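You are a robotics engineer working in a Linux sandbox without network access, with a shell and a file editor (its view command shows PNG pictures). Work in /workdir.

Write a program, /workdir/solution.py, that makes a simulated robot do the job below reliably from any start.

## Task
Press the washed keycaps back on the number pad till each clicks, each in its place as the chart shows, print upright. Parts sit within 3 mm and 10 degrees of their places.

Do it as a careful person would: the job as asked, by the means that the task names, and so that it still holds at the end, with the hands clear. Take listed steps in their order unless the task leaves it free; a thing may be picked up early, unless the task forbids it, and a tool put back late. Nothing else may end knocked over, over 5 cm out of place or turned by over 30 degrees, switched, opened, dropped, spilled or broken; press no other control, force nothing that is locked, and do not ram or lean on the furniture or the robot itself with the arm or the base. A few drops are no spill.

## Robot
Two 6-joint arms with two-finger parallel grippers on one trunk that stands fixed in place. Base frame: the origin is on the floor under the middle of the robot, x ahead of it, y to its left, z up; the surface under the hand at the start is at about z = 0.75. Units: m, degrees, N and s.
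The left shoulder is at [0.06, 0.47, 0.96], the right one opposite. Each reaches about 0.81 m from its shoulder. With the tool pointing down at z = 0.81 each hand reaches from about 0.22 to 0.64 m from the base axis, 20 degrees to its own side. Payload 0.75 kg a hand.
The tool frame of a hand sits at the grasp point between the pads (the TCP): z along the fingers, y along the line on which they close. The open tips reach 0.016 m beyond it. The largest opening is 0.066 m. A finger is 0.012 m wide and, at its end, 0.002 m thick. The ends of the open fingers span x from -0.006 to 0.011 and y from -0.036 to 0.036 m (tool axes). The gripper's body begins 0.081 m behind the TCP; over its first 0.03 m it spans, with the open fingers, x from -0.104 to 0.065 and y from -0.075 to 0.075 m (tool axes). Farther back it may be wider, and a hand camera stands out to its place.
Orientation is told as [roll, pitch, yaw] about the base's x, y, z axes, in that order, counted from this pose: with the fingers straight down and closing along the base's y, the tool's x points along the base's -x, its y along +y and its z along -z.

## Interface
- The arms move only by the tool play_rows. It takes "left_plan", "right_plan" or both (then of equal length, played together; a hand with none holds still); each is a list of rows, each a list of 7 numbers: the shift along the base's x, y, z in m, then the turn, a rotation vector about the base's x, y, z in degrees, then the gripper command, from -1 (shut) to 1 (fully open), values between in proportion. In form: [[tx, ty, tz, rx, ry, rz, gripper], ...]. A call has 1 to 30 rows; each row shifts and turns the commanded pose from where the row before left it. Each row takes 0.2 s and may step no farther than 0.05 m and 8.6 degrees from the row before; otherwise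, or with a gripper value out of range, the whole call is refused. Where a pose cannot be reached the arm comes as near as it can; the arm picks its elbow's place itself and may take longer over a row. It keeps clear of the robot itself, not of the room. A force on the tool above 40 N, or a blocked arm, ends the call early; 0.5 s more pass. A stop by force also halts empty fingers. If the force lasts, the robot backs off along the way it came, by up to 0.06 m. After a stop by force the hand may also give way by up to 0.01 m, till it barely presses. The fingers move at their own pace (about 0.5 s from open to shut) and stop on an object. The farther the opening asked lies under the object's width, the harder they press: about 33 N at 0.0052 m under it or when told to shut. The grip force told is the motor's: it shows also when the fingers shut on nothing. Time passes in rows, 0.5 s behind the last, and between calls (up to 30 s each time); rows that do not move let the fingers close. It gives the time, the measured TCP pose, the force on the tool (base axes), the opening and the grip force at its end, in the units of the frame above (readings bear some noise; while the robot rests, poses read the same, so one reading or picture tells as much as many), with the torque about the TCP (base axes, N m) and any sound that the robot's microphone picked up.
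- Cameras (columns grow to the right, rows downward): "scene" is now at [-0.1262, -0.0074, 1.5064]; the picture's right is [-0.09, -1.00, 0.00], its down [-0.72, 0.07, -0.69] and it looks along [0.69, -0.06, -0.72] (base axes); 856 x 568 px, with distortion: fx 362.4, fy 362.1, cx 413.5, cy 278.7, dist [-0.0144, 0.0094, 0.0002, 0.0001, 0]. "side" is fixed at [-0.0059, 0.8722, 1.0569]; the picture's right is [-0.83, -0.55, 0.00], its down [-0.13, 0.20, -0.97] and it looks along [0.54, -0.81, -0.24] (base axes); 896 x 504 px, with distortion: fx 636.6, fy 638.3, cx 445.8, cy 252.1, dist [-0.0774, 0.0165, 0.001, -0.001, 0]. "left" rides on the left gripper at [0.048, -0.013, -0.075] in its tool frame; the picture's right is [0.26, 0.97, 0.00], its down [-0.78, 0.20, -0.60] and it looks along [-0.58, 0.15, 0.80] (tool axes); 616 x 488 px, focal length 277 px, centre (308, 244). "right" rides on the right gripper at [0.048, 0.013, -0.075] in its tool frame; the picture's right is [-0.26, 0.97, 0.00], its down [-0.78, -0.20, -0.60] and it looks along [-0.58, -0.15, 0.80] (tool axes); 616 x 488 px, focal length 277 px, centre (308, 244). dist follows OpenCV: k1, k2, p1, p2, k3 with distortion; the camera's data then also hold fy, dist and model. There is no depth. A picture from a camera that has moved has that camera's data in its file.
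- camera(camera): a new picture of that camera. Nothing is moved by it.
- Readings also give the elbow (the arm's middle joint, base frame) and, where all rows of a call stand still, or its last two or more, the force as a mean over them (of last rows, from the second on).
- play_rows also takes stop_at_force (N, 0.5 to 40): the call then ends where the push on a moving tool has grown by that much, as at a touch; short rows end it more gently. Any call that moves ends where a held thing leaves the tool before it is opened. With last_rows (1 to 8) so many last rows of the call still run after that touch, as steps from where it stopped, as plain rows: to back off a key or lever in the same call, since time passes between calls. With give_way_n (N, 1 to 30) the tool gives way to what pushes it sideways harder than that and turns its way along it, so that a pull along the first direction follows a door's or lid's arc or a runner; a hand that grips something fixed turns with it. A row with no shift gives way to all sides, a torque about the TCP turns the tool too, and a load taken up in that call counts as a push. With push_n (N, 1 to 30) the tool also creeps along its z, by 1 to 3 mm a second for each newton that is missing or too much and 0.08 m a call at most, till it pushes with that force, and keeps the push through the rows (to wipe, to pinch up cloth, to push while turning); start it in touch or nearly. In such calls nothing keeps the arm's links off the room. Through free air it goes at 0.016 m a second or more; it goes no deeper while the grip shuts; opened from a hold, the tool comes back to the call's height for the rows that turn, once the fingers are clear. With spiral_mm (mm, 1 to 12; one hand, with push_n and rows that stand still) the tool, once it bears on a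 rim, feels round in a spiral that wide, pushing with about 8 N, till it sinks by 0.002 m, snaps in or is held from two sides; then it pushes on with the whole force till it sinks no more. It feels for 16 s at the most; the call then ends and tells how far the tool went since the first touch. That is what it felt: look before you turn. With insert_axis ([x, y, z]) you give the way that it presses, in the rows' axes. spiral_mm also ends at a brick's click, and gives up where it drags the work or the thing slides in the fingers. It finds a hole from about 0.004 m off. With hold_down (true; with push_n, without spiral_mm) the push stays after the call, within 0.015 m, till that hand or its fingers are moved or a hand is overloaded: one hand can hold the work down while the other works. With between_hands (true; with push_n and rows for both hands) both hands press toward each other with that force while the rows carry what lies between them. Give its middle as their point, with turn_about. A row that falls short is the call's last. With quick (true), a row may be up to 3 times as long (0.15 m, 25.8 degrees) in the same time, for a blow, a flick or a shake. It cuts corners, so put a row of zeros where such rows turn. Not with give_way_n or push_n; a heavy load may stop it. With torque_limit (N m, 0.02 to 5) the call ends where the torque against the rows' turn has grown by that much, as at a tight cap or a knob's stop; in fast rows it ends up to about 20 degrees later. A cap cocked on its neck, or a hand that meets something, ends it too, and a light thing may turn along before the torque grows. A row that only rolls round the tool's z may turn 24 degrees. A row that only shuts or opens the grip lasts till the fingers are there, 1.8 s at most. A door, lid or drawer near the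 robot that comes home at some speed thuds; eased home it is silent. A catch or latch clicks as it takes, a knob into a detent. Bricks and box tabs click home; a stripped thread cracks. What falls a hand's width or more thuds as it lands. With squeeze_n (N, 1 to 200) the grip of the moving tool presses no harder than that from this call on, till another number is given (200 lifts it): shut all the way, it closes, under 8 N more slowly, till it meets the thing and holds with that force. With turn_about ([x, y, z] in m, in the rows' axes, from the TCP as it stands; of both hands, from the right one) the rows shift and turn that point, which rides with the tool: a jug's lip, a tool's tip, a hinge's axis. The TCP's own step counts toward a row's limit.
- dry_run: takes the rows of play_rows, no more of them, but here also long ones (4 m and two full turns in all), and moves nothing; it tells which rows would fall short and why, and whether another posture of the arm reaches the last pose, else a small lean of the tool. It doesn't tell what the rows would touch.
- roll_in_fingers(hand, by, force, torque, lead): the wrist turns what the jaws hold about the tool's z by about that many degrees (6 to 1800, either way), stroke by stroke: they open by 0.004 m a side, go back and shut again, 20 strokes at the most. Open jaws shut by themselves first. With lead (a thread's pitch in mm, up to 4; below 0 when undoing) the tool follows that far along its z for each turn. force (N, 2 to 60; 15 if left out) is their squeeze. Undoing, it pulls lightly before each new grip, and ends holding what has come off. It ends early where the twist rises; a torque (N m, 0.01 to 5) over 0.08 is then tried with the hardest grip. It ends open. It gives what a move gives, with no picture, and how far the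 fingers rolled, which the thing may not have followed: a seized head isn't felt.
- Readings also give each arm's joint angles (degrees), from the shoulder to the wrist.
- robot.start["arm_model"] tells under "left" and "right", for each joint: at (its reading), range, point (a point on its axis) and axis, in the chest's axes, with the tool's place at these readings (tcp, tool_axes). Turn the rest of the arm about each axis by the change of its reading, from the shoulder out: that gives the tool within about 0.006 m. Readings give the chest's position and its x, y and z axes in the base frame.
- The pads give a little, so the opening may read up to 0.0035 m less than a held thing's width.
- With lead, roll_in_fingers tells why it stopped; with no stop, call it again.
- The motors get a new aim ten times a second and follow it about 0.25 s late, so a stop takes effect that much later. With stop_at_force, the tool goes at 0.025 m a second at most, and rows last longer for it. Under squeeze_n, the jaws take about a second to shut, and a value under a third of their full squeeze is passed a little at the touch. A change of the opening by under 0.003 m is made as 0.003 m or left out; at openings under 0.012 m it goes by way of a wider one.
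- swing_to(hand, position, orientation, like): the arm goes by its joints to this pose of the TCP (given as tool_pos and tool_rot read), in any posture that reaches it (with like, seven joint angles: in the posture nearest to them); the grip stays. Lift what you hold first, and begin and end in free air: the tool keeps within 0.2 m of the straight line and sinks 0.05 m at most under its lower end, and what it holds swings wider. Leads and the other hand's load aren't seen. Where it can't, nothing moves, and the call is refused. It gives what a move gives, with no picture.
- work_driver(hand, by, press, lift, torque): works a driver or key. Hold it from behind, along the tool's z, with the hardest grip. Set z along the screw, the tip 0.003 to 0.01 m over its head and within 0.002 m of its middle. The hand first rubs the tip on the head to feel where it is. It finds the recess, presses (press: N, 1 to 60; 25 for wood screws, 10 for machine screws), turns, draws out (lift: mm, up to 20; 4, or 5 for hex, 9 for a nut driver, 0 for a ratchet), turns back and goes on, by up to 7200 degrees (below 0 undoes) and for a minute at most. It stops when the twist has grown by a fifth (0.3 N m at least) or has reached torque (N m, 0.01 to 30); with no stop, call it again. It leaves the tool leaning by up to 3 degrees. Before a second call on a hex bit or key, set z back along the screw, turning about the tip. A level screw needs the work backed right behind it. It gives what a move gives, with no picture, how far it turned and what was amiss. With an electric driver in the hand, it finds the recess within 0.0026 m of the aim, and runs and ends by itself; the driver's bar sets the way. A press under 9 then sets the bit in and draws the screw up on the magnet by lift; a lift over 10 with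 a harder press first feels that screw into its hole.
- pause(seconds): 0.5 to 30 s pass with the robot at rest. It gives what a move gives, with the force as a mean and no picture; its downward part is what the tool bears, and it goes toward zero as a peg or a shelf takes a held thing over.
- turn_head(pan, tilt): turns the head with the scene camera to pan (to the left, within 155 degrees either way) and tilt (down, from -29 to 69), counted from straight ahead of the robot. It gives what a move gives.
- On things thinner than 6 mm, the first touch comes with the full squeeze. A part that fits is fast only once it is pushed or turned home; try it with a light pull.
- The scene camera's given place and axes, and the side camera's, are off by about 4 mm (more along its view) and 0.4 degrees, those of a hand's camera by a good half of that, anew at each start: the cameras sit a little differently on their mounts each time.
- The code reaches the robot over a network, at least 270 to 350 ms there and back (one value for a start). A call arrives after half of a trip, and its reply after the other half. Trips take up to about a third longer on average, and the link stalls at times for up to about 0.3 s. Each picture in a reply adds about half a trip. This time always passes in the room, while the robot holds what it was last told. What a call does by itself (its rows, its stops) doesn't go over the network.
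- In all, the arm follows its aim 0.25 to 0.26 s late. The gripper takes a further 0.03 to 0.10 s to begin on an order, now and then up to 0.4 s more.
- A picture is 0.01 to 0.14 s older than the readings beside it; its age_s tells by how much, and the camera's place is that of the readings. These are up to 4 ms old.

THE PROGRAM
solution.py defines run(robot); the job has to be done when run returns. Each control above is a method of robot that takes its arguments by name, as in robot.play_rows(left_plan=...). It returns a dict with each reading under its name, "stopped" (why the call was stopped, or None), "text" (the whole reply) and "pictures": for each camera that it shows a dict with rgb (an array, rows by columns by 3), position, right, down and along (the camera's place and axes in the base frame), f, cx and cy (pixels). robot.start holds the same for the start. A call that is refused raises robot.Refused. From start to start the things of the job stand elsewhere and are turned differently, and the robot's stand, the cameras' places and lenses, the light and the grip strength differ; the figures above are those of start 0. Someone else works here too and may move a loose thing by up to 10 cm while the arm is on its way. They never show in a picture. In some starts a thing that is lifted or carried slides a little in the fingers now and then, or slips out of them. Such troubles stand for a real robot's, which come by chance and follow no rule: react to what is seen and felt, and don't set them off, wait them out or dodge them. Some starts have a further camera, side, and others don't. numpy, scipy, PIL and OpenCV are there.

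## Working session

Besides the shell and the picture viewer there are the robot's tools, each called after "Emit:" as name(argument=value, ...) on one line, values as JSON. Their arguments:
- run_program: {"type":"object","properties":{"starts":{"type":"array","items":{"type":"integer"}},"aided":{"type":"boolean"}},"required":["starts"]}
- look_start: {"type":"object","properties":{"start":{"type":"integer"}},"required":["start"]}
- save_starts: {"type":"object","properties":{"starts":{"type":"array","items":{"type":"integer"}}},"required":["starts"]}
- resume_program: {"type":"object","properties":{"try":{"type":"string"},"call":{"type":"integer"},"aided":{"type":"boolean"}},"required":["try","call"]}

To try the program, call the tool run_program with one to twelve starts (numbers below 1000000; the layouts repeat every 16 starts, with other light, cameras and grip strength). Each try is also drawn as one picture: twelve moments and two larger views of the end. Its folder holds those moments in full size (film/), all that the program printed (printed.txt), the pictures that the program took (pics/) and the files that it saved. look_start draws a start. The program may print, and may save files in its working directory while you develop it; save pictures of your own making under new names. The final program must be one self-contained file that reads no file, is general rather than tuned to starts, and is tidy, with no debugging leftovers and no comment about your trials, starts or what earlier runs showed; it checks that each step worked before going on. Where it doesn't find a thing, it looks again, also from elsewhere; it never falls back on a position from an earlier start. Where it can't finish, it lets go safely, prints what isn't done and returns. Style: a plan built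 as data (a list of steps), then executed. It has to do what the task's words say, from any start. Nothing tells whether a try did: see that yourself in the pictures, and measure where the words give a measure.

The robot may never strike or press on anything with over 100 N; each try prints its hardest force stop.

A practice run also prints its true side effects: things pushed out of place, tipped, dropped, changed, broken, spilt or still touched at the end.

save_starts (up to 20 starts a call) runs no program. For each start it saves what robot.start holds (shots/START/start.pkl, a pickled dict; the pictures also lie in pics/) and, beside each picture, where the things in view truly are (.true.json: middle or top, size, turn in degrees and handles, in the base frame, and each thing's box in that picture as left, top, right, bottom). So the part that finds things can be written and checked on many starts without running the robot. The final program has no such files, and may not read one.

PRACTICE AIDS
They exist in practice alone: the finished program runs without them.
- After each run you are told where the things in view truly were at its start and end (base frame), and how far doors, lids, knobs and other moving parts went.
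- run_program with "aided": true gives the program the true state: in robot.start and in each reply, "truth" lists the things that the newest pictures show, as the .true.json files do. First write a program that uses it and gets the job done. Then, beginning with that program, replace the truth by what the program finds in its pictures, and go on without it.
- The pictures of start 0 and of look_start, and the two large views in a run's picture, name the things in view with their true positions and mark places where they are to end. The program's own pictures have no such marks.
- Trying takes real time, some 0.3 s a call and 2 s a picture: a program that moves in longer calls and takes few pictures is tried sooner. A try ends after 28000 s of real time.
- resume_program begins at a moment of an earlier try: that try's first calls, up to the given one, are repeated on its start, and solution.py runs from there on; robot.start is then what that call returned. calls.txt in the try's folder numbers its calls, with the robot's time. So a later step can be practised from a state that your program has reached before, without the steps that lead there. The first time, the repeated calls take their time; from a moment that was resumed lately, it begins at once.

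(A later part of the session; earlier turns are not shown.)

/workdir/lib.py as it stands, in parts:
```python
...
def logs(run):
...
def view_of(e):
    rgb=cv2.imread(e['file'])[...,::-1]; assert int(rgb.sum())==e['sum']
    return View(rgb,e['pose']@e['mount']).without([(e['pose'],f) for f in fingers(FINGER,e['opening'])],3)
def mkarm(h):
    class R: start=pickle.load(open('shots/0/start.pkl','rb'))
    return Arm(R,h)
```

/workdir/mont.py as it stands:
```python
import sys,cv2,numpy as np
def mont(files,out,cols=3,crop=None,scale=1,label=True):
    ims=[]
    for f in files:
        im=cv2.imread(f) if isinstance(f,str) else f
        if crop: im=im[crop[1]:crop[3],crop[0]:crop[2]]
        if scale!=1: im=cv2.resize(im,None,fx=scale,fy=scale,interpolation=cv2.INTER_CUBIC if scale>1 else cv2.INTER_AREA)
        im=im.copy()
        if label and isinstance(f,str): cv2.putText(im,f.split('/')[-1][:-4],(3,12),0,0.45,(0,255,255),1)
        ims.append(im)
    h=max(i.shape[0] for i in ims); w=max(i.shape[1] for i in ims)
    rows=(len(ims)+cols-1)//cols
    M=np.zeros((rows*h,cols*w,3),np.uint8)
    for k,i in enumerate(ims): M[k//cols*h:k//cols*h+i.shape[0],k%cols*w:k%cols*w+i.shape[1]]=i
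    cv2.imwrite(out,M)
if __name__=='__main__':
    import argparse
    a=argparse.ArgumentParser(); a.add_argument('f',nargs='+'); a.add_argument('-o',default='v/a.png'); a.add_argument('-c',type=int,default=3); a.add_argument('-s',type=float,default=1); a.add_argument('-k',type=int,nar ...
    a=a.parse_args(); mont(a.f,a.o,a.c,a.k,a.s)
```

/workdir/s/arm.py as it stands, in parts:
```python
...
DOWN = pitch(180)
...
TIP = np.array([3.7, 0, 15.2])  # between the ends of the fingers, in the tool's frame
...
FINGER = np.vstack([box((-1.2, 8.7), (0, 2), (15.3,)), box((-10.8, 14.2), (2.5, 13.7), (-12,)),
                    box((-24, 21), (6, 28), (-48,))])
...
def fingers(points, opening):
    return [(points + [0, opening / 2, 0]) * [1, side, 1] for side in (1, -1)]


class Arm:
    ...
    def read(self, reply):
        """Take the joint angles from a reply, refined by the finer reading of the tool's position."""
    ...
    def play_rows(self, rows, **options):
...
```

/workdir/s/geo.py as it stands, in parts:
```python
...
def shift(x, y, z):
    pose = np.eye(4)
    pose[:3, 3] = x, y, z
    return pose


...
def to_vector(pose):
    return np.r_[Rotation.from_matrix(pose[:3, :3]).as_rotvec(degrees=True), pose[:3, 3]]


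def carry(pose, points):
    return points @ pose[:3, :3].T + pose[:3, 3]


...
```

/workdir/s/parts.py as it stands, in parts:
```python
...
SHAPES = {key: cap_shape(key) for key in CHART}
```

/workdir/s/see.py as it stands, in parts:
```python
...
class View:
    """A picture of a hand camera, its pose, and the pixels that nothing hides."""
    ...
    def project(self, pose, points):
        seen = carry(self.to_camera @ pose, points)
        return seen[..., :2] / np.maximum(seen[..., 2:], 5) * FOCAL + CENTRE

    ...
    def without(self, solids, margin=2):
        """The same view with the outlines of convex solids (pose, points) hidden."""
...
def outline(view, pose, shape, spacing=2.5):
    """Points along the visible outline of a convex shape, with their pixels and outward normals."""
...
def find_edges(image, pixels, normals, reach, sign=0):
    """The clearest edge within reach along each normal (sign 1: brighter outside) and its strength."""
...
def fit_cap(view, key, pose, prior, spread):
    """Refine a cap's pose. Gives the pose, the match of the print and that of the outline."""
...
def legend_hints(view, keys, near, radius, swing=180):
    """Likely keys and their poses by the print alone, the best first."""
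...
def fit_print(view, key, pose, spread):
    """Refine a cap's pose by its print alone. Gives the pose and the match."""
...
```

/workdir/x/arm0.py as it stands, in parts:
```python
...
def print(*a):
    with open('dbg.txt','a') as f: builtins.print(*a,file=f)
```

```bash
cd /workdir && grep -E "ROUTE|TROUBLE|RETRY|press|contact|  at |held|NOTE" runs/021_start2/dbg.txt | grep -v "heard: snap" | cut -c1-170
```

```text
ROUTE five cost 0.7 left 180 0 None t=91
      held five match 0.94 share 1.00 [-0.12  0.29 -0.46  0.22  0.09  1.1 ] opening 15.299999999999999 tip [ 0.44  0.11 -4.72]
    contact [ 0.04 -0.1   1.53] [-0.2, 0.5, 0.6] 15.299999999999999
      press 22 [-0.5, -1.8, 17.0] opening 15.299999999999999 click
      at [-0.35 -0.32  0.05]
ROUTE two cost 1.3 left 180 0 None t=147
      held two match 0.92 share 0.93 [-0.28  0.   -0.68  0.12  0.69  0.44] opening 15.100000000000001 tip [-0.07  0.09 -4.  ]
    contact [0.19 0.14 1.41] [-1.5, 1.0, -0.4] 15.100000000000001
      press 22 [3.1, -2.8, 17.1] opening 15.100000000000001 click
      at [-0.43 -0.42 -0.02]
ROUTE eight cost 8.8 right 270 10 [  0.     0.   180.   290.   -40.   762.36] t=209
      held eight match 0.94 share 0.82 [ 0.15  0.42 -0.17  0.1   0.99  1.05] opening 15.299999999999999 tip [-0.    2.13 -4.6 ]
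ROUTE eight cost 0.5 left 90 0 None t=257
      held eight match 0.96 share 1.00 [ 0.22 -0.07  0.09 -0.65  0.56 -0.15] opening 14.9 tip [ 0.06 -0.45 -3.2 ]
    contact [ 0.39 -0.21  0.51] [0.2, -1.1, -0.6] 14.9
      press 22 [4.5, -3.2, 20.1] opening 14.9 click
      at [-0.73  0.19 -0.61]
ROUTE four cost 7.3 right 180 0 [  0.     0.   180.   290.   -40.   762.36] t=338
      held four match 0.93 share 1.00 [-0.33 -0.07  0.37  0.72 -0.72  0.42] opening 15.299999999999999 tip [-0.05  0.13 -4.74]
ROUTE four cost 0.8 left 180 -5 None t=386
      held four match 0.95 share 1.00 [-0.15 -0.08  0.14 -1.22  1.27  0.26] opening 15.5 tip [-0.19  0.19 -4.67]
    contact [0.22 0.24 0.79] [-2.2, 1.7, -0.1] 15.299999999999999
      press 22 [4.8, -2.4, 18.3] opening 15.299999999999999 click
      at [-0.57 -0.15 -0.59]
ROUTE six cost 7.5 right 90 0 [  0.     0.   -30.   290.    40.   762.36] t=450
      held six match 0.91 share 0.95 [ 0.1   0.26 -0.16 -0.34  0.78  0.5 ] opening 15.100000000000001 tip [ 0.09 -0.56 -4.26]
ROUTE six cost 1.0 left 0 5 None t=507
      held six match 0.96 share 1.00 [ 0.39 -0.15 -0.6   0.02  0.09  1.04] opening 15.5 tip [-1.84 -0.1  -4.92]
    contact [ 1.2  -0.77  2.68] [1.1, -1.3, 3.0] 15.5
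      press 22 [7.2, -2.3, 16.9] opening 15.5 click
      at [-0.2  -0.05 -0.49]
ROUTE one cost 10.1 right 180 10 [  0.     0.   180.   290.   -40.   762.36] t=586
      held one match 0.94 share 1.00 [-0.37 -0.25  0.28  0.19 -0.08  0.34] opening 15.299999999999999 tip [ 1.92  0.07 -3.45]
ROUTE one cost 1.0 left 180 0 None t=630
      NOTE ['stopped in row 3 (left hand): the held thing left the tool; the commanded pose is now the measured one']
TROUBLE the left arm was stopped: stopped in row 3 (left hand): the held thing left the tool; the commanded pose is now the measured one
ROUTE one cost 1.0 left 180 0 None t=657
      held one match 0.95 share 1.00 [-0.1   0.37 -0.43 -0.17  0.35  0.34] opening 15.100000000000001 tip [ 0.23  0.2  -3.58]
    contact [-0.1   0.21  1.32] [-0.5, 0.2, -0.4] 15.100000000000001
      press 22 [4.4, -4.1, 18.0] opening 15.100000000000001 click
      at [-0.37 -0.47 -0.01]
ROUTE three cost 1.6 left 270 5 None t=722
      held three match 0.93 share 1.00 [ 0.01 -0.59 -0.08 -0.47 -0.31  0.57] opening 15.299999999999999 tip [-0.12  1.62 -4.14]
    contact [ 0.15 -0.15  0.92] [-1.5, 0.5, 2.4] 15.299999999999999
      press 22 [3.8, -3.8, 18.2] opening 15.100000000000001 click
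      at [-0.39 -0.28 -0.14]
ROUTE seven cost 7.4 right 90 5 [ -0.    -0.   -90.   260.     0.   762.36] t=778
      held seven match 0.93 share 0.85 [-0.37 -0.67 -0.02  0.54 -0.22  0.08] opening 15.100000000000001 tip [-0.04 -1.8  -3.73]
ROUTE seven cost 1.4 left 90 10 None t=813
      held seven match 0.95 share 1.00 [ 0.49  0.71 -0.45  0.24 -0.01  0.19] opening 15.100000000000001 tip [ 0.17 -3.1  -3.03]
    contact [ 0.14 -0.14  0.47] [-3.6, 2.6, -1.0] 15.100000000000001
      press 22 [4.2, -1.4, 19.4] opening 15.100000000000001 click
      at [-0.37  0.08 -0.93]
ROUTE nine cost 1.1 left 90 0 None t=862
      held nine match 0.93 share 0.89 [-0.26 -0.06  0.34  0.05  0.61  0.31] opening 15.299999999999999 tip [ 0.06 -0.22 -4.33]
    contact [-0.19 -0.3   0.67] [0.0, -0.8, 1.0] 15.299999999999999
      press 22 [1.2, -0.1, 16.9] opening 15.299999999999999 click
      at [-0.05  0.12 -0.29]
ROUTE slash cost 6.9 right 90 5 [ -0.    -0.   -90.   260.     0.   762.36] t=920
TROUBLE the slash cap is not where it was
ROUTE slash cost 6.9 right 90 5 [ -0.    -0.   -90.   260.     0.   762.36] t=938
      held slash match 0.95 share 1.00 [-0.16 -0.62  0.18  0.48  0.2   0.07] opening 15.299999999999999 tip [-0.16 -2.69 -3.48]
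ROUTE slash cost 0.9 left 90 10 None t=973
      held slash match 0.93 share 1.00 [ 0.55 -0.39  0.07  0.09  0.97 -0.08] opening 15.100000000000001 tip [ 0.11 -4.12 -1.62]
    contact [ 0.66 -0.36  1.8 ] [0.3, -1.3, 0.1] 15.100000000000001
      press 22 [6.1, -1.5, 17.9] opening 15.100000000000001 click
      at [-0.35 -0.05 -1.57]
ROUTE star cost 4.2 left 0 5 None t=1021
      held star match 0.87 share 0.87 [ 0.54  0.41  0.32 -0.46 -0.34  1.15] opening 15.8 tip [-0.16 -0.1  -5.12]
    contact [-0.51 -0.16 -0.02] [-0.7, 0.3, -1.9] 15.8
      press 22 [5.8, -2.6, 18.4] opening 15.8 click
      at [ 0.12  0.17 -1.1 ]
ROUTE lock cost 0.9 left 90 0 None t=1082
      held lock match 0.91 share 1.00 [-0.06  0.08  0.11  0.51  0.23 -0.01] opening 15.299999999999999 tip [ 0.12  0.3  -3.34]
    contact [ 0.27 -0.53 -0.06] [2.1, -0.8, 1.9] 15.299999999999999
      press 22 [0.1, 0.0, 17.2] opening 15.299999999999999 click
      at [-0.67  0.29 -1.26]
ROUTE minus cost 7.2 right 90 0 [  0.     0.   -60.   290.   -40.   762.36] t=1141
      held minus match 0.92 share 1.00 [ 1.66  0.52  0.18 -2.98 -0.43  1.74] opening 15.5 tip [-0.1  -2.14 -4.98]
ROUTE minus cost 0.8 left 0 0 None t=1190
      held minus match 0.83 share 1.00 [ 0.06 -0.23 -0.33  0.8  -0.07  0.15] opening 15.5 tip [-0.06 -0.15 -4.04]
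    contact [ 0.2  -0.6   1.06] [1.3, -1.6, 3.4] 15.5
      press 22 [2.2, -1.0, 17.2] opening 15.5 click
      at [ 0.04  0.08 -1.26]
ROUTE dot cost 8.3 right 270 10 [  0.     0.    90.   260.     0.   762.36] t=1248
      held dot match 0.94 share 1.00 [ 0.17  0.18 -1.26  2.05  0.64  0.45] opening 15.299999999999999 tip [-0.06  0.12 -4.23]
ROUTE dot cost 1.3 left 270 10 None t=1298
      held dot match 0.93 share 1.00 [-0.45 -0.74 -0.28 -0.05  0.1   0.63] opening 15.5 tip [-0.16  3.15 -4.86]
    contact [0.65 0.27 1.61] [1.5, -0.3, 1.0] 15.5
      press 22 [5.7, -6.0, 16.3] opening 15.5 
      at [-0.34 -1.33  0.21]
      press 29 [6.3, -7.0, 21.3] opening 15.5 click
      at [-0.42 -1.5  -0.61]
ROUTE zero cost 7.7 right 180 5 [  0.     0.   180.   260.     0.   762.36] t=1353
      held zero match 0.94 share 0.97 [-0.2   0.47  1.35  0.46 -1.42  0.15] opening 15.100000000000001 tip [ 2.59  0.12 -4.29]
ROUTE zero cost 1.8 left 180 10 None t=1390
      held zero match 0.95 share 0.96 [-0.93  0.08  0.66 -0.76 -0.43  0.35] opening 15.299999999999999 tip [ 3.31  0.14 -4.24]
    contact [0.01 0.04 2.64] [-3.2, 0.2, 2.3] 15.299999999999999
      press 22 [0.8, -3.3, 20.4] opening 15.299999999999999 click
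      at [-0.48 -0.63  0.16]
ROUTE plus cost 2.8 left 0 5 None t=1456
      held plus match 0.92 share 0.97 [-0.76  0.63 -0.7  -0.44 -0.51  0.27] opening 34.7 tip [-0.3  -0.05 -4.75]
    contact [ 0.18 -0.02  1.31] [1.2, -0.1, 1.4] 34.7
      press 22 [5.8, -3.7, 17.7] opening 34.7 click
      at [-0.01 -0.38 -0.31]
ROUTE enter cost 2.9 left 270 5 None t=1518
      held enter match 0.91 share 1.00 [ 0.09 -0.5   0.32 -0.13  0.23  0.9 ] opening 15.100000000000001 tip [-0.03 -0.04 -4.39]
    contact [-0.14 -0.39  2.79] [-2.8, 2.0, 0.2] 15.100000000000001
      press 22 [4.2, -3.2, 15.0] opening 15.100000000000001 
      at [ 0.1  -0.15  1.49]
      press 29 [9.0, -8.1, 20.6] opening 15.100000000000001 click
      at [ 0.05 -0.42  0.47]
```

View /workdir/runs/021_start1/film.png

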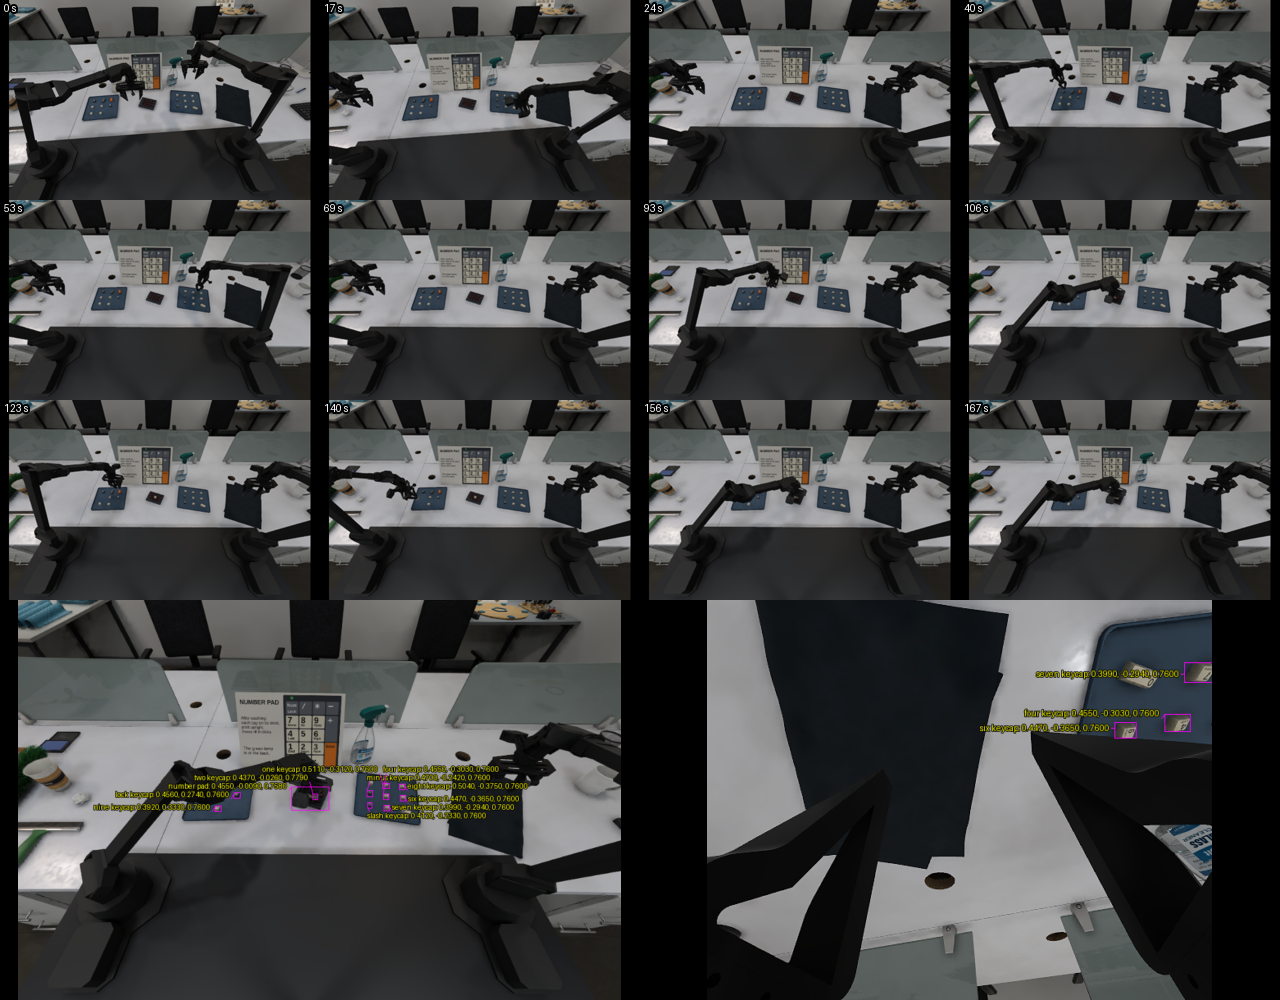

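```bash
cd /workdir && tail -8 runs/021_start0/calls.txt | cut -c1-250; grep -n -B3 -A3 "left the tool" runs/021_start2/calls.txt | cut -c1-250; grep -B8 -A3 "left the tool" runs/021_start2/dbg.txt | cut -c1-200; grep -B6 -A6 "slash cap is not" runs/021_start2/dbg.txt | cut -c1-200; cat > t7.py <<'E'
exec(open('lib.py').read())
run=sys.argv[1]; L=[e for e in logs(run) if e['kind']=='look']
ims=[]
for a in sys.argv[2:]:
    im=cv2.imread(L[int(a)-1]['file']); cv2.putText(im,a,(5,20),0,0.7,(0,0,255),2); ims.append(im)
while len(ims)%2: ims.append(ims[0]*0)
cv2.imwrite('v/a.png',np.vstack([np.hstack(ims[i:i+2]) for i in range(0,len(ims),2)]))
E
python t7.py 021_start0 40 41 62 63
```

```text
222 473.6 s play_rows
223 474.0 s camera
224 476.0 s play_rows
225 477.7 s play_rows
226 479.3 s play_rows
227 481.0 s play_rows
228 483.0 s play_rows
229 484.6 s play_rows
      track 0.94 [-0.03 -0.04 -0.01]
      down 3 [0.52 1.98 6.27] [-2.3, -3.3, 3.5]
ROUTE one cost 1.0 left 180 0 None t=630
    look 63 left t=640
      found one match 0.98 share 0.88 sharp 1.8 [  1.31  -1.73 176.23 293.   -20.09 759.23]
    look 64 left t=643
      found one match 0.96 share 0.93 sharp 2.6 [  1.38  -0.7  176.07 292.   -21.09 759.16]
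      grasp error [-0.66  0.97  0.69] [ 0.74  0.93 -0.67]
      NOTE ['stopped in row 3 (left hand): the held thing left the tool; the commanded pose is now the measured one']
TROUBLE the left arm was stopped: stopped in row 3 (left hand): the held thing left the tool; the commanded pose is now the measured one
    look 65 left t=655
      found one match 0.98 share 0.79 sharp 1.8 [  2.74  -3.22 175.9  293.37 -18.8  758.11]
ROUTE one cost 1.0 left 180 0 None t=657
      at [-0.05  0.12 -0.29]
    look 99 left t=920
      pad 13 of 13 score 0.96 miss 0.17 edge 1.00/63 [ 0.23 -0.12 -0.5   0.81 -0.5   0.28]
ROUTE slash cost 6.9 right 90 5 [ -0.    -0.   -90.   260.     0.   762.36] t=920
    look 100 right t=929
      found minus match 0.94 share 0.98 sharp 1.5 [  -1.86    2.81  -19.63  473.7  -128.36  763.14]
TROUBLE the slash cap is not where it was
    look 101 right t=937
      found minus match 0.95 share 0.98 sharp 1.5 [  -1.05    1.61  -19.19  472.55 -129.22  763.77]
      found slash match 0.97 share 0.83 sharp 1.8 [  -2.33    0.76  -90.26  412.59 -130.94  765.63]
ROUTE slash cost 6.9 right 90 5 [ -0.    -0.   -90.   260.     0.   762.36] t=938
    look 102 right t=943
      found slash match 0.95 share 0.73 sharp 1.7 [  -2.39    3.45  -89.66  413.67 -130.49  761.76]
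```

View /workdir/v/a.png

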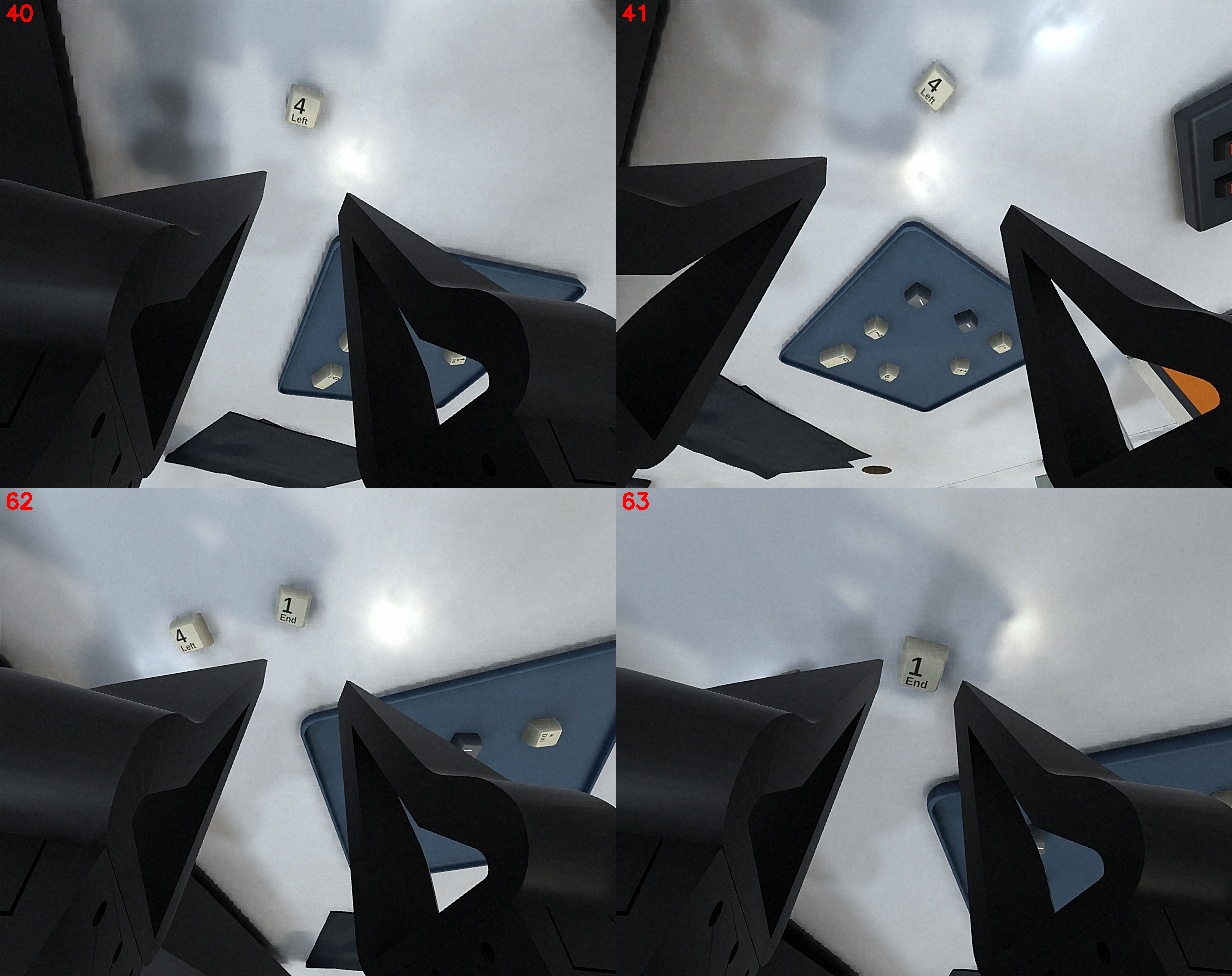

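```bash
cd /workdir && ls runs/021_start0 runs/021_start0/film; cat t5.py; cat > t8.py <<'E'
exec(open('lib.py').read())
VERB=False
run=sys.argv[1]; L=[e for e in logs(run) if e['kind']=='look']
ims=[]
for a in sys.argv[2:]:
    n,key=a.split(':'); e=L[int(n)-1]; view=view_of(e)
    tip=carry(e['pose'],TIP); near=shift(tip[0],tip[1],763)
    best=None
    for k,hint in legend_hints(view,[key],near,25)[:3]:
        pose,match,share=fit_cap(view,key,hint,hint,(3,3,30,30,30,10))
        p2,m2=fit_print(view,key,pose,(0.3,0.3,30,30,30,10))
        print(a,to_vector(pose),round(match,2),round(share,2),'print only',to_vector(p2)[3:])
        if best is None or match>best[1]: best=pose,match
    pose=best[0]
    c=view.project(pose,np.array([0,0,-6.])); S=6; R=45
    M=np.array([[S,0,S*(R-c[0])],[0,S,S*(R-c[1])]])
    rgb=view.rgb
    im=cv2.warpAffine(rgb[...,::-1].astype(np.uint8),M,(2*R*S,2*R*S),flags=cv2.INTER_CUBIC)
    pts,pix,nor=outline(view,pose,SHAPES[key]); off,st=find_edges(view.rgb,pix,nor,1.5)
    for p,n_,o in zip(pix,nor,off):
        cv2.circle(im,tuple(np.round(M[:,:2]@p+M[:,2]).astype(int)),1,(0,0,255),-1)
        cv2.circle(im,tuple(np.round(M[:,:2]@(p+o*n_)+M[:,2]).astype(int)),1,(0,200,0),-1)
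    ch=np.clip(128+6*((rgb[...,0]+rgb[...,1])/2-rgb[...,2]),0,255).astype(np.uint8)
    im2=cv2.cvtColor(cv2.warpAffine(ch,M,(2*R*S,2*R*S),flags=cv2.INTER_CUBIC),cv2.COLOR_GRAY2BGR)
    ims.append(np.vstack([im,im2]))
cv2.imwrite('v/a.png',np.hstack(ims))
E
python t8.py 021_start0 40:four 62:one 63:one
```

```text
runs/021_start0:
calls.txt
dbg.txt
film
film.png
log.pkl
pics
printed.txt
solution.py

runs/021_start0/film:
00_0s.png
01_24s.png
02_57s.png
03_77s.png
04_101s.png
05_130s.png
06_173s.png
07_219s.png
08_274s.png
09_330s.png
10_412s.png
11_485s.png
exec(open('lib.py').read()); ims=[]; run=sys.argv[1]; want=[int(a) for a in sys.argv[2:]]
n=0
for e in logs(run):
    if e['kind']=='look': n+=1; look=e
    if e['kind']=='held' and n in want:
        v=view_of(look); c=v.project(e['pose'],np.array([0,0,-4.])).astype(int); S=3; R=55
        im=cv2.resize(v.rgb.astype(np.uint8)[c[1]-R:c[1]+R,c[0]-R:c[0]+R,::-1],None,fx=S,fy=S,interpolation=cv2.INTER_CUBIC)
        pts,px,nn=outline(v,e['pose'],SHAPES[e['key']])
        for q in px: cv2.circle(im,tuple(np.round((q-c+R+.5)*S-.5).astype(int)),1,(0,255,0),-1)
        cv2.putText(im,str(n),(3,14),0,.5,(0,255,255)); ims.append(im)
mont(ims,'v/a.png',4)
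40:four [  2.12   3.59   0.32 286.8   16.   762.07] 0.94 0.39 print only [286.78  16.15 762.93]
40:four [ -1.65   1.57  70.64 292.9   27.97 763.2 ] 0.29 0.31 print only [292.74  28.16 764.98]
62:one [  1.31   0.48 -29.57 346.3   15.29 761.91] 0.94 0.67 print only [346.36  15.38 762.42]
62:one [-20.72   4.07 148.14 344.48  21.92 762.37] 0.59 0.54 print only [344.7   22.23 764.01]
63:one [  1.18   1.35 -29.16 347.7   15.21 762.73] 0.94 0.85 print only [347.75  15.36 763.1 ]
63:one [ -0.7    4.28 149.13 345.24  20.69 760.07] 0.53 0.33 print only [345.3   20.59 759.81]
```

View /workdir/v/a.png

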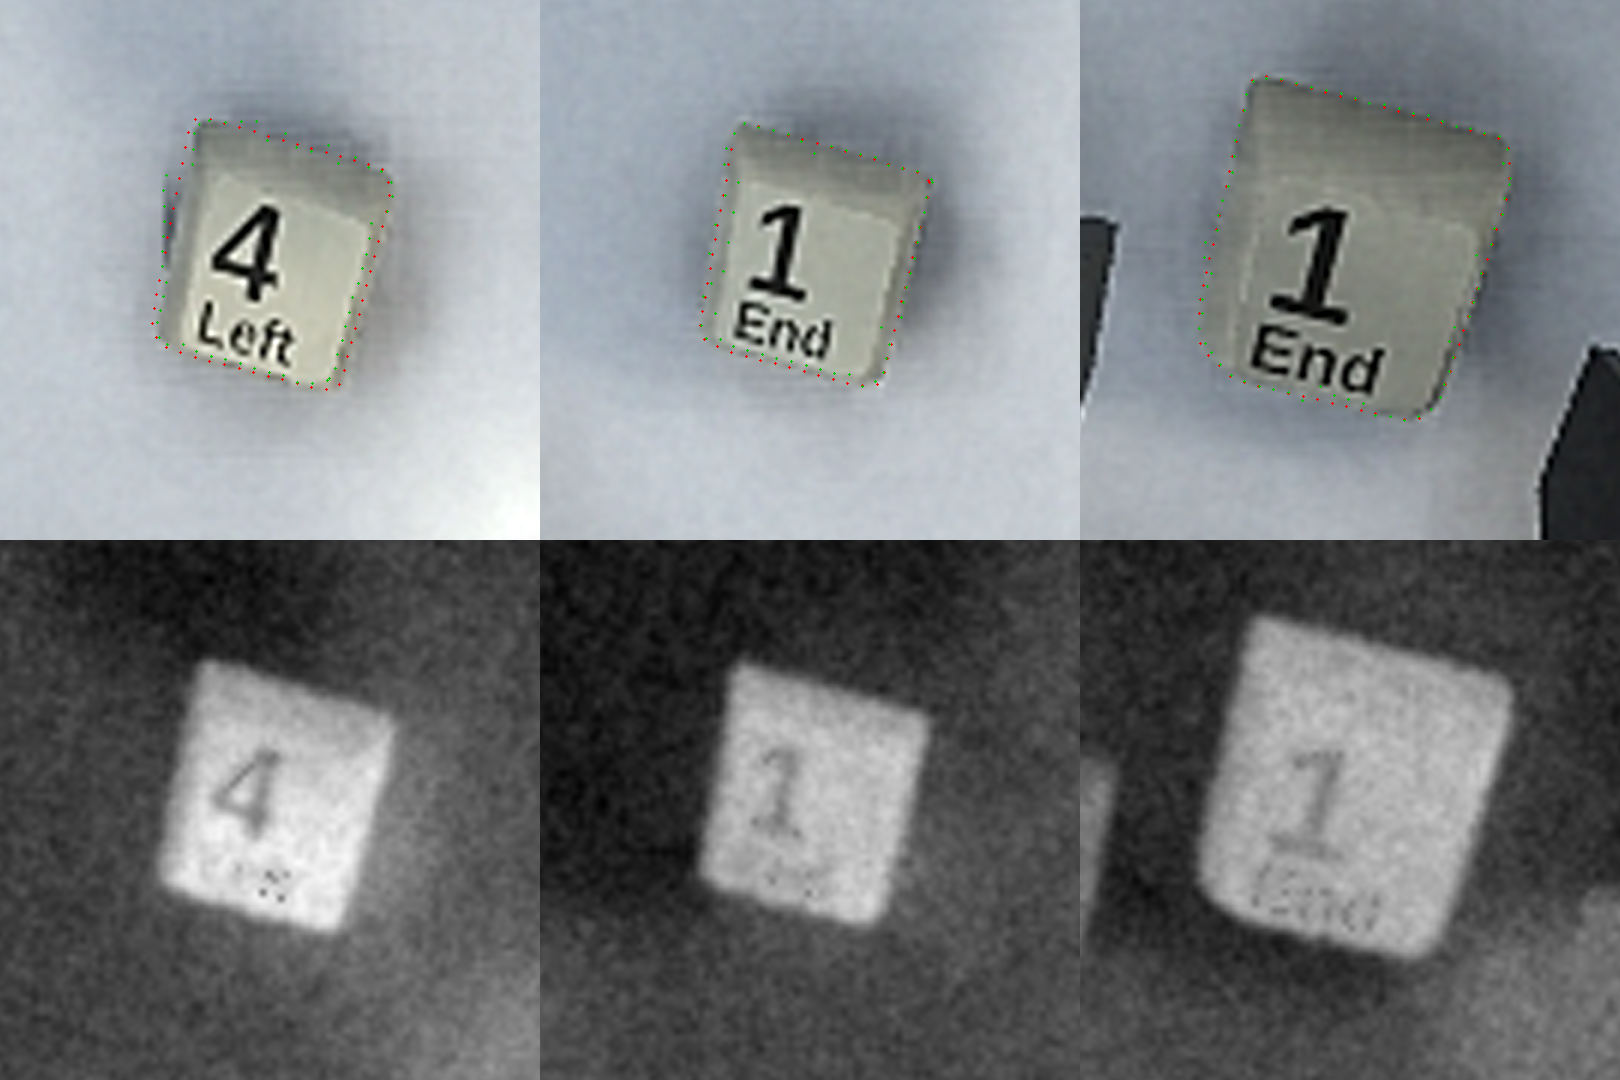

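```bash
cd /workdir && cat > solution.py <<'E'
def run(robot):
    def show(r):
        print(r['time'], r['left_tool_pos'], r['left_opening'], r['left_grip_force'], r['left_contact_force'], r['stopped'], r.get('heard'))
    show(robot.start)
    robot.camera(camera='left')
    show(robot.play_rows(left_plan=[[0,0,0,0,0,0,-1]], squeeze_n=7))
    robot.camera(camera='left')
    show(robot.play_rows(left_plan=[[0,0,0,0,0,0,-1]], squeeze_n=25))
    robot.camera(camera='left')
    show(robot.play_rows(left_plan=[[0,0,0.02,0,0,0,-1]]*3))
    robot.camera(camera='left')
E
```

```text
(no output)
```

Emit:
resume_program(try="021_start0", call=227)

```text
start 0: the program ran to its end; ended at 488 s after 7 calls; force stops 0; side effects: none; picture: runs/022_start0/film.png
truly, at the start (base frame, m): number pad middle [0.454, 0.139, 0.758], turned -14.0 degrees; lock keycap middle [0.465, 0.353, 0.76], turned -102.0 degrees; slash keycap middle [0.386, -0.116, 0.76], turned -88.0 degrees; star keycap middle [0.523, 0.482, 0.76], turned -101.0 degrees; minus keycap middle [0.445, -0.112, 0.76], turned -17.0 degrees; seven keycap middle [0.386, -0.179, 0.76], turned -97.0 degrees; eight keycap middle [0.506, -0.235, 0.76], turned -77.0 degrees; nine keycap middle [0.404, 0.414, 0.76], turned 168.0 degrees; plus keycap middle [0.522, 0.411, 0.76], turned -104.0 degrees; four keycap middle [0.443, -0.175, 0.76], turned -86.0 degrees; five keycap middle [0.468, 0.484, 0.76], turned -96.0 degrees; six keycap middle [0.448, -0.238, 0.76], turned 4.0 degrees; one keycap middle [0.5, -0.172, 0.76], turned -65.0 degrees; two keycap middle [0.408, 0.481, 0.76], turned -68.0 degrees; three keycap middle [0.467, 0.417, 0.76], turned -177.0 degrees; enter keycap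 middle [0.523, 0.351, 0.76], turned -75.0 degrees
truly, at the end (base frame, m): number pad middle [0.454, 0.139, 0.758], turned -14.0 degrees; lock keycap middle [0.465, 0.353, 0.76], turned -102.0 degrees; slash keycap middle [0.386, -0.116, 0.76], turned -88.0 degrees; star keycap middle [0.523, 0.482, 0.76], turned -101.0 degrees; minus keycap middle [0.445, -0.112, 0.76], turned -17.0 degrees; seven keycap middle [0.386, -0.179, 0.76], turned -97.0 degrees; eight keycap middle [0.449, 0.156, 0.778], turned -13.0 degrees; nine keycap middle [0.404, 0.414, 0.76], turned 168.0 degrees; plus keycap middle [0.522, 0.411, 0.76], turned -104.0 degrees; four keycap middle [0.286, 0.01, 0.756], turned 1.0 degrees; five keycap middle [0.444, 0.138, 0.778], turned -14.0 degrees; six keycap middle [0.463, 0.133, 0.778], turned -14.0 degrees; one keycap middle [0.348, 0.009, 0.756], turned -28.0 degrees; two keycap middle [0.44, 0.119, 0.778], turned -14.0 degrees; three keycap middle [0.467, 0.417, 0.76], turned -177.0 degrees; enter keycap middle [0.523, 0.351, 0.76], turned -75.0 degrees
481.0 [0.3465, 0.0125, 0.7739] 0.0282 0.0 [-1.0, 2.1, -0.8] None None
483.5 [0.3467, 0.0123, 0.7742] 0.0153 6.9 [1.9, -3.4, -0.2] None None
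485.6 [0.3474, 0.0118, 0.7779] 0.0 25.7 [-0.5, 0.6, 0.3] stopped in row 1 (left hand): the held thing left the tool; the commanded pose is now the measured one None
487.5 [0.3449, 0.015, 0.8228] 0.0 25.8 [0.4, -1.2, -3.3] None None
```

```bash
cd /workdir && ls runs/022_start0/pics | tail -8; python - <<'E'
import cv2,glob,numpy as np
fs=sorted(glob.glob('runs/022_start0/pics/*left.png'))[-4:]
ims=[cv2.resize(cv2.imread(f)[130:290,220:400],None,fx=3,fy=3,interpolation=cv2.INTER_CUBIC) for f in fs]
cv2.imwrite('v/a.png',np.vstack([np.hstack(ims[:2]),np.hstack(ims[2:])]))
E
```

```text
268_left.json
268_left.png
271_left.json
271_left.png
273_left.json
273_left.png
275_left.json
275_left.png
```

View /workdir/v/a.png

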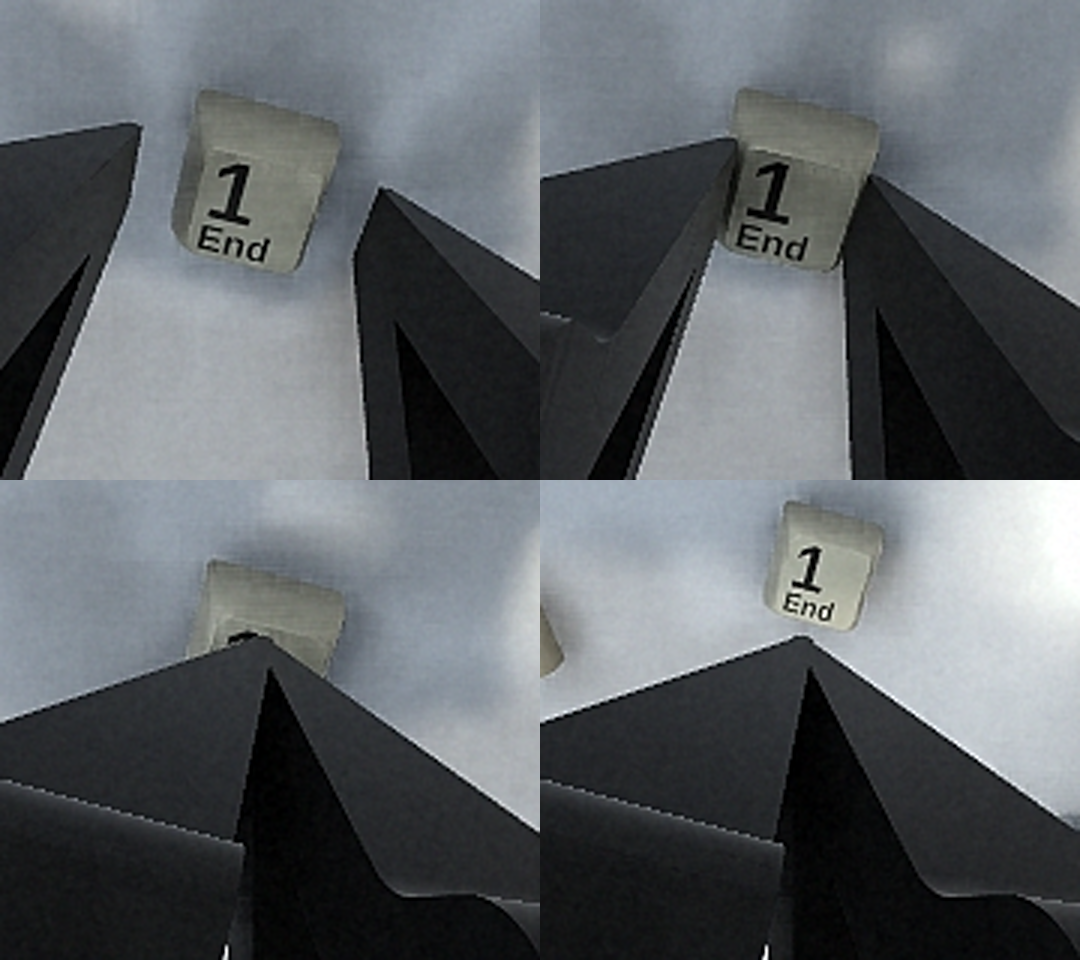

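```bash
cd /workdir && cat > solution.py <<'E'
def run(robot):
    def show(t, r):
        print(t, r['time'], r['left_tool_pos'], r['left_opening'], r['left_grip_force'], r['left_contact_force'], (r['stopped'] or '')[:20])
    g = 2*28.2/66-1
    show('7', robot.play_rows(left_plan=[[0,0,0,0,0,0,-1]], squeeze_n=7))
    for f in 10, 14, 18, 25:
        show(f, r := robot.play_rows(left_plan=[[0,0,0,0,0,0,-1]], squeeze_n=f))
        robot.camera(camera='left')
        if r['stopped']: break
    show('lift', robot.play_rows(left_plan=[[0,0,0.02,0,0,0,-1]]*3))
    robot.camera(camera='left')
E
```

```text
(no output)
```

Emit:
resume_program(try="021_start0", call=227)

```text
start 0: the program ran to its end; ended at 491 s after 9 calls; force stops 0; side effects: none; picture: runs/023_start0/film.png
truly, at the start (base frame, m): number pad middle [0.454, 0.139, 0.758], turned -14.0 degrees; lock keycap middle [0.465, 0.353, 0.76], turned -102.0 degrees; slash keycap middle [0.386, -0.116, 0.76], turned -88.0 degrees; star keycap middle [0.523, 0.482, 0.76], turned -101.0 degrees; minus keycap middle [0.445, -0.112, 0.76], turned -17.0 degrees; seven keycap middle [0.386, -0.179, 0.76], turned -97.0 degrees; eight keycap middle [0.506, -0.235, 0.76], turned -77.0 degrees; nine keycap middle [0.404, 0.414, 0.76], turned 168.0 degrees; plus keycap middle [0.522, 0.411, 0.76], turned -104.0 degrees; four keycap middle [0.443, -0.175, 0.76], turned -86.0 degrees; five keycap middle [0.468, 0.484, 0.76], turned -96.0 degrees; six keycap middle [0.448, -0.238, 0.76], turned 4.0 degrees; one keycap middle [0.5, -0.172, 0.76], turned -65.0 degrees; two keycap middle [0.408, 0.481, 0.76], turned -68.0 degrees; three keycap middle [0.467, 0.417, 0.76], turned -177.0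 degrees; enter keycap middle [0.523, 0.351, 0.76], turned -75.0 degrees
truly, at the end (base frame, m): number pad middle [0.454, 0.139, 0.758], turned -14.0 degrees; lock keycap middle [0.465, 0.353, 0.76], turned -102.0 degrees; slash keycap middle [0.386, -0.116, 0.76], turned -88.0 degrees; star keycap middle [0.523, 0.482, 0.76], turned -101.0 degrees; minus keycap middle [0.445, -0.112, 0.76], turned -17.0 degrees; seven keycap middle [0.386, -0.179, 0.76], turned -97.0 degrees; eight keycap middle [0.449, 0.156, 0.778], turned -13.0 degrees; nine keycap middle [0.404, 0.414, 0.76], turned 168.0 degrees; plus keycap middle [0.522, 0.411, 0.76], turned -104.0 degrees; four keycap middle [0.286, 0.01, 0.756], turned 1.0 degrees; five keycap middle [0.444, 0.138, 0.778], turned -14.0 degrees; six keycap middle [0.463, 0.133, 0.778], turned -14.0 degrees; one keycap middle [0.348, 0.009, 0.756], turned -28.0 degrees; two keycap middle [0.44, 0.119, 0.778], turned -14.0 degrees; three keycap middle [0.467, 0.417, 0.76], turned -177.0 degrees; enter keycap middle [0.523, 0.351, 0.76], turned -75.0 degrees
7 483.0 [0.3467, 0.0123, 0.7742] 0.0153 8.0 [-0.9, 1.7, 0.5] 
10 484.0 [0.3468, 0.0122, 0.7743] 0.0153 7.8 [-1.1, 1.9, -0.1] 
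14 486.1 [0.3472, 0.012, 0.7751] 0.0143 11.8 [2.2, -4.6, 3.4] 
18 488.4 [0.3467, 0.0117, 0.7774] 0.0 26.1 [-2.6, 3.9, -0.5] stopped in row 1 (le
lift 490.3 [0.3451, 0.0141, 0.8228] 0.0 26.1 [-0.2, -0.2, -3.6]
```

```bash
cd /workdir && cat > t9.py <<'E'
exec(open('lib.py').read())
L=logs('021_start0'); e=[e for e in L if e['kind']=='look'][-1]
mount=e['mount']
arm=mkarm('left')
for f,op in [('runs/022_start0/pics/268_left.png',28.2),('runs/022_start0/pics/271_left.png',15.3)]+[(f,15) for f in sorted(glob.glob('runs/023_start0/pics/*left.png'))[-4:-2]]:
    rgb=cv2.imread(f)[...,::-1]
    pose=shift(0,0,0)@DOWN
    view=View(rgb,pose@mount).without([(pose,fi) for fi in fingers(FINGER,op)],3)
    tip=carry(pose,TIP); near=shift(tip[0],tip[1],tip[2]+4)
    r=[]
    for k,h in legend_hints(view,['one'],near,6)[:2]:
        p,m,s=fit_cap(view,'one',h,h,(5,5,30,30,30,10)); r.append((m,s,p))
    m,s,p=max(r,key=lambda a:a[0]); print(f,round(m,2),round(s,2),'tip in cap',carry(inv(p)@pose,TIP),to_vector(inv(p)@pose@DOWN)[:3])
E
python t9.py; grep -h "tip" runs/021_start*/dbg.txt | awk '{print $NF, $(NF-1), $(NF-2)}' | wc -l; grep -h "grasp error" runs/021_start2/dbg.txt | wc -l
```

```text
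runs/022_start0/pics/268_left.png 0.93 0.79 tip in cap [-0.15  0.98 -3.82] [  0.3    0.38 -90.09]
runs/022_start0/pics/271_left.png 0.94 0.86 tip in cap [ 0.06  0.78 -3.98] [  0.44   0.16 -89.89]
runs/023_start0/pics/271_left.png 0.94 0.8 tip in cap [ 0.08  0.77 -4.14] [  0.65  -0.02 -89.89]
runs/023_start0/pics/273_left.png 0.93 0.87 tip in cap [ 0.14  0.63 -3.1 ] [  1.38  -0.65 -89.9 ]
36
59
```

```bash
cd /workdir && cat > solution.py <<'E'
def run(robot):
    def show(t, r):
        print(t, r['time'], r['left_tool_pos'], r['left_opening'], r['left_grip_force'], r['left_contact_force'], (r['stopped'] or '')[:20])
    g = 2*28.2/66-1
    show('down', robot.play_rows(left_plan=[[0,0,-0.014,0,0,0,g],[0,0,0,0,0,0,g],[0,0,0,0,0,0,g],[0,0,0.004,0,0,0,g]]))
    show('7', robot.play_rows(left_plan=[[0,0,0,0,0,0,-1]], squeeze_n=7))
    robot.camera(camera='left')
    show(25, r := robot.play_rows(left_plan=[[0,0,0,0,0,0,-1]], squeeze_n=25))
    robot.camera(camera='left')
    show('lift', robot.play_rows(left_plan=[[0,0,0.02,0,0,0,-1]]*3))
    robot.camera(camera='left')
    show('carry', robot.play_rows(left_plan=[[0,0.02,0,0,0,0,-1]]*3))
    robot.camera(camera='left')
E
```

```text
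(no output)
```

Emit:
resume_program(try="021_start0", call=227)

```text
start 0: the program ran to its end; ended at 491 s after 9 calls; force stops 0; side effects: pad one is still touched; picture: runs/024_start0/film.png
truly, at the start (base frame, m): number pad middle [0.454, 0.139, 0.758], turned -14.0 degrees; lock keycap middle [0.465, 0.353, 0.76], turned -102.0 degrees; slash keycap middle [0.386, -0.116, 0.76], turned -88.0 degrees; star keycap middle [0.523, 0.482, 0.76], turned -101.0 degrees; minus keycap middle [0.445, -0.112, 0.76], turned -17.0 degrees; seven keycap middle [0.386, -0.179, 0.76], turned -97.0 degrees; eight keycap middle [0.506, -0.235, 0.76], turned -77.0 degrees; nine keycap middle [0.404, 0.414, 0.76], turned 168.0 degrees; plus keycap middle [0.522, 0.411, 0.76], turned -104.0 degrees; four keycap middle [0.443, -0.175, 0.76], turned -86.0 degrees; five keycap middle [0.468, 0.484, 0.76], turned -96.0 degrees; six keycap middle [0.448, -0.238, 0.76], turned 4.0 degrees; one keycap middle [0.5, -0.172, 0.76], turned -65.0 degrees; two keycap middle [0.408, 0.481, 0.76], turned -68.0 degrees; three keycap middle [0.467, 0.417, 0.76], turned -177.0 degrees; enter keycap middle [0.523, 0.351, 0.76], turned -75.0 degrees
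truly, at the end (base frame, m): number pad middle [0.454, 0.139, 0.758], turned -14.0 degrees; lock keycap middle [0.465, 0.353, 0.76], turned -102.0 degrees; slash keycap middle [0.386, -0.116, 0.76], turned -88.0 degrees; star keycap middle [0.523, 0.482, 0.76], turned -101.0 degrees; minus keycap middle [0.445, -0.112, 0.76], turned -17.0 degrees; seven keycap middle [0.386, -0.179, 0.76], turned -97.0 degrees; eight keycap middle [0.449, 0.156, 0.778], turned -13.0 degrees; nine keycap middle [0.404, 0.414, 0.76], turned 168.0 degrees; plus keycap middle [0.522, 0.411, 0.76], turned -104.0 degrees; four keycap middle [0.286, 0.01, 0.756], turned 1.0 degrees; five keycap middle [0.444, 0.138, 0.778], turned -14.0 degrees; six keycap middle [0.463, 0.133, 0.778], turned -14.0 degrees; one keycap middle [0.349, 0.071, 0.808], turned -28.0 degrees; two keycap middle [0.44, 0.119, 0.778], turned -14.0 degrees; three keycap middle [0.467, 0.417, 0.76], turned -177.0 degrees; enter keycap middle [0.523, 0.351, 0.76], turned -75.0 degrees
down 482.6 [0.3481, 0.0102, 0.769] 0.0282 0.1 [-0.8, 1.0, 0.4] 
7 484.4 [0.3487, 0.0105, 0.7688] 0.017 5.9 [-0.5, 2.1, 1.3] 
25 486.0 [0.3487, 0.0105, 0.7688] 0.0163 23.3 [-2.0, 1.7, 3.1] 
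lift 488.0 [0.3453, 0.0152, 0.8134] 0.0163 23.1 [-0.6, -0.7, -3.0] 
carry 489.9 [0.3483, 0.0711, 0.8212] 0.0163 23.1 [5.1, -6.9, -1.9]
```

```bash
cd /workdir && python - <<'E'
exec(open('lib.py').read())
L=logs('021_start0'); e=[e for e in L if e['kind']=='look'][-1]
mount=e['mount']
for f,op in [(f,16.5) for f in sorted(glob.glob('runs/024_start0/pics/*left.png'))[-4:]]:
    rgb=cv2.imread(f)[...,::-1]
    pose=shift(0,0,0)@DOWN
    view=View(rgb,pose@mount).without([(pose,fi) for fi in fingers(FINGER,op)],3)
    tip=carry(pose,TIP); near=shift(tip[0],tip[1],tip[2]+8)
    r=[]
    for k,h in legend_hints(view,['one'],near,6)[:2]:
        p,m,s=fit_cap(view,'one',h,h,(5,5,30,30,30,10)); r.append((m,s,p))
    m,s,p=max(r,key=lambda a:a[0]); print(f,round(m,2),round(s,2),'tip in cap',carry(inv(p)@pose,TIP),to_vector(inv(p)@pose@DOWN)[:3])
E
```

```text
runs/024_start0/pics/271_left.png 0.94 0.91 tip in cap [ 0.09 -0.2  -9.23] [ -0.25  -0.38 -89.86]
runs/024_start0/pics/273_left.png 0.94 0.89 tip in cap [ 0.13 -0.24 -9.25] [  0.18  -0.81 -89.84]
runs/024_start0/pics/275_left.png 0.93 0.96 tip in cap [ 0.08 -0.15 -9.11] [  0.08  -0.65 -89.9 ]
runs/024_start0/pics/277_left.png 0.93 0.98 tip in cap [ 0.07 -0.14 -9.07] [  0.    -0.62 -89.92]
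```

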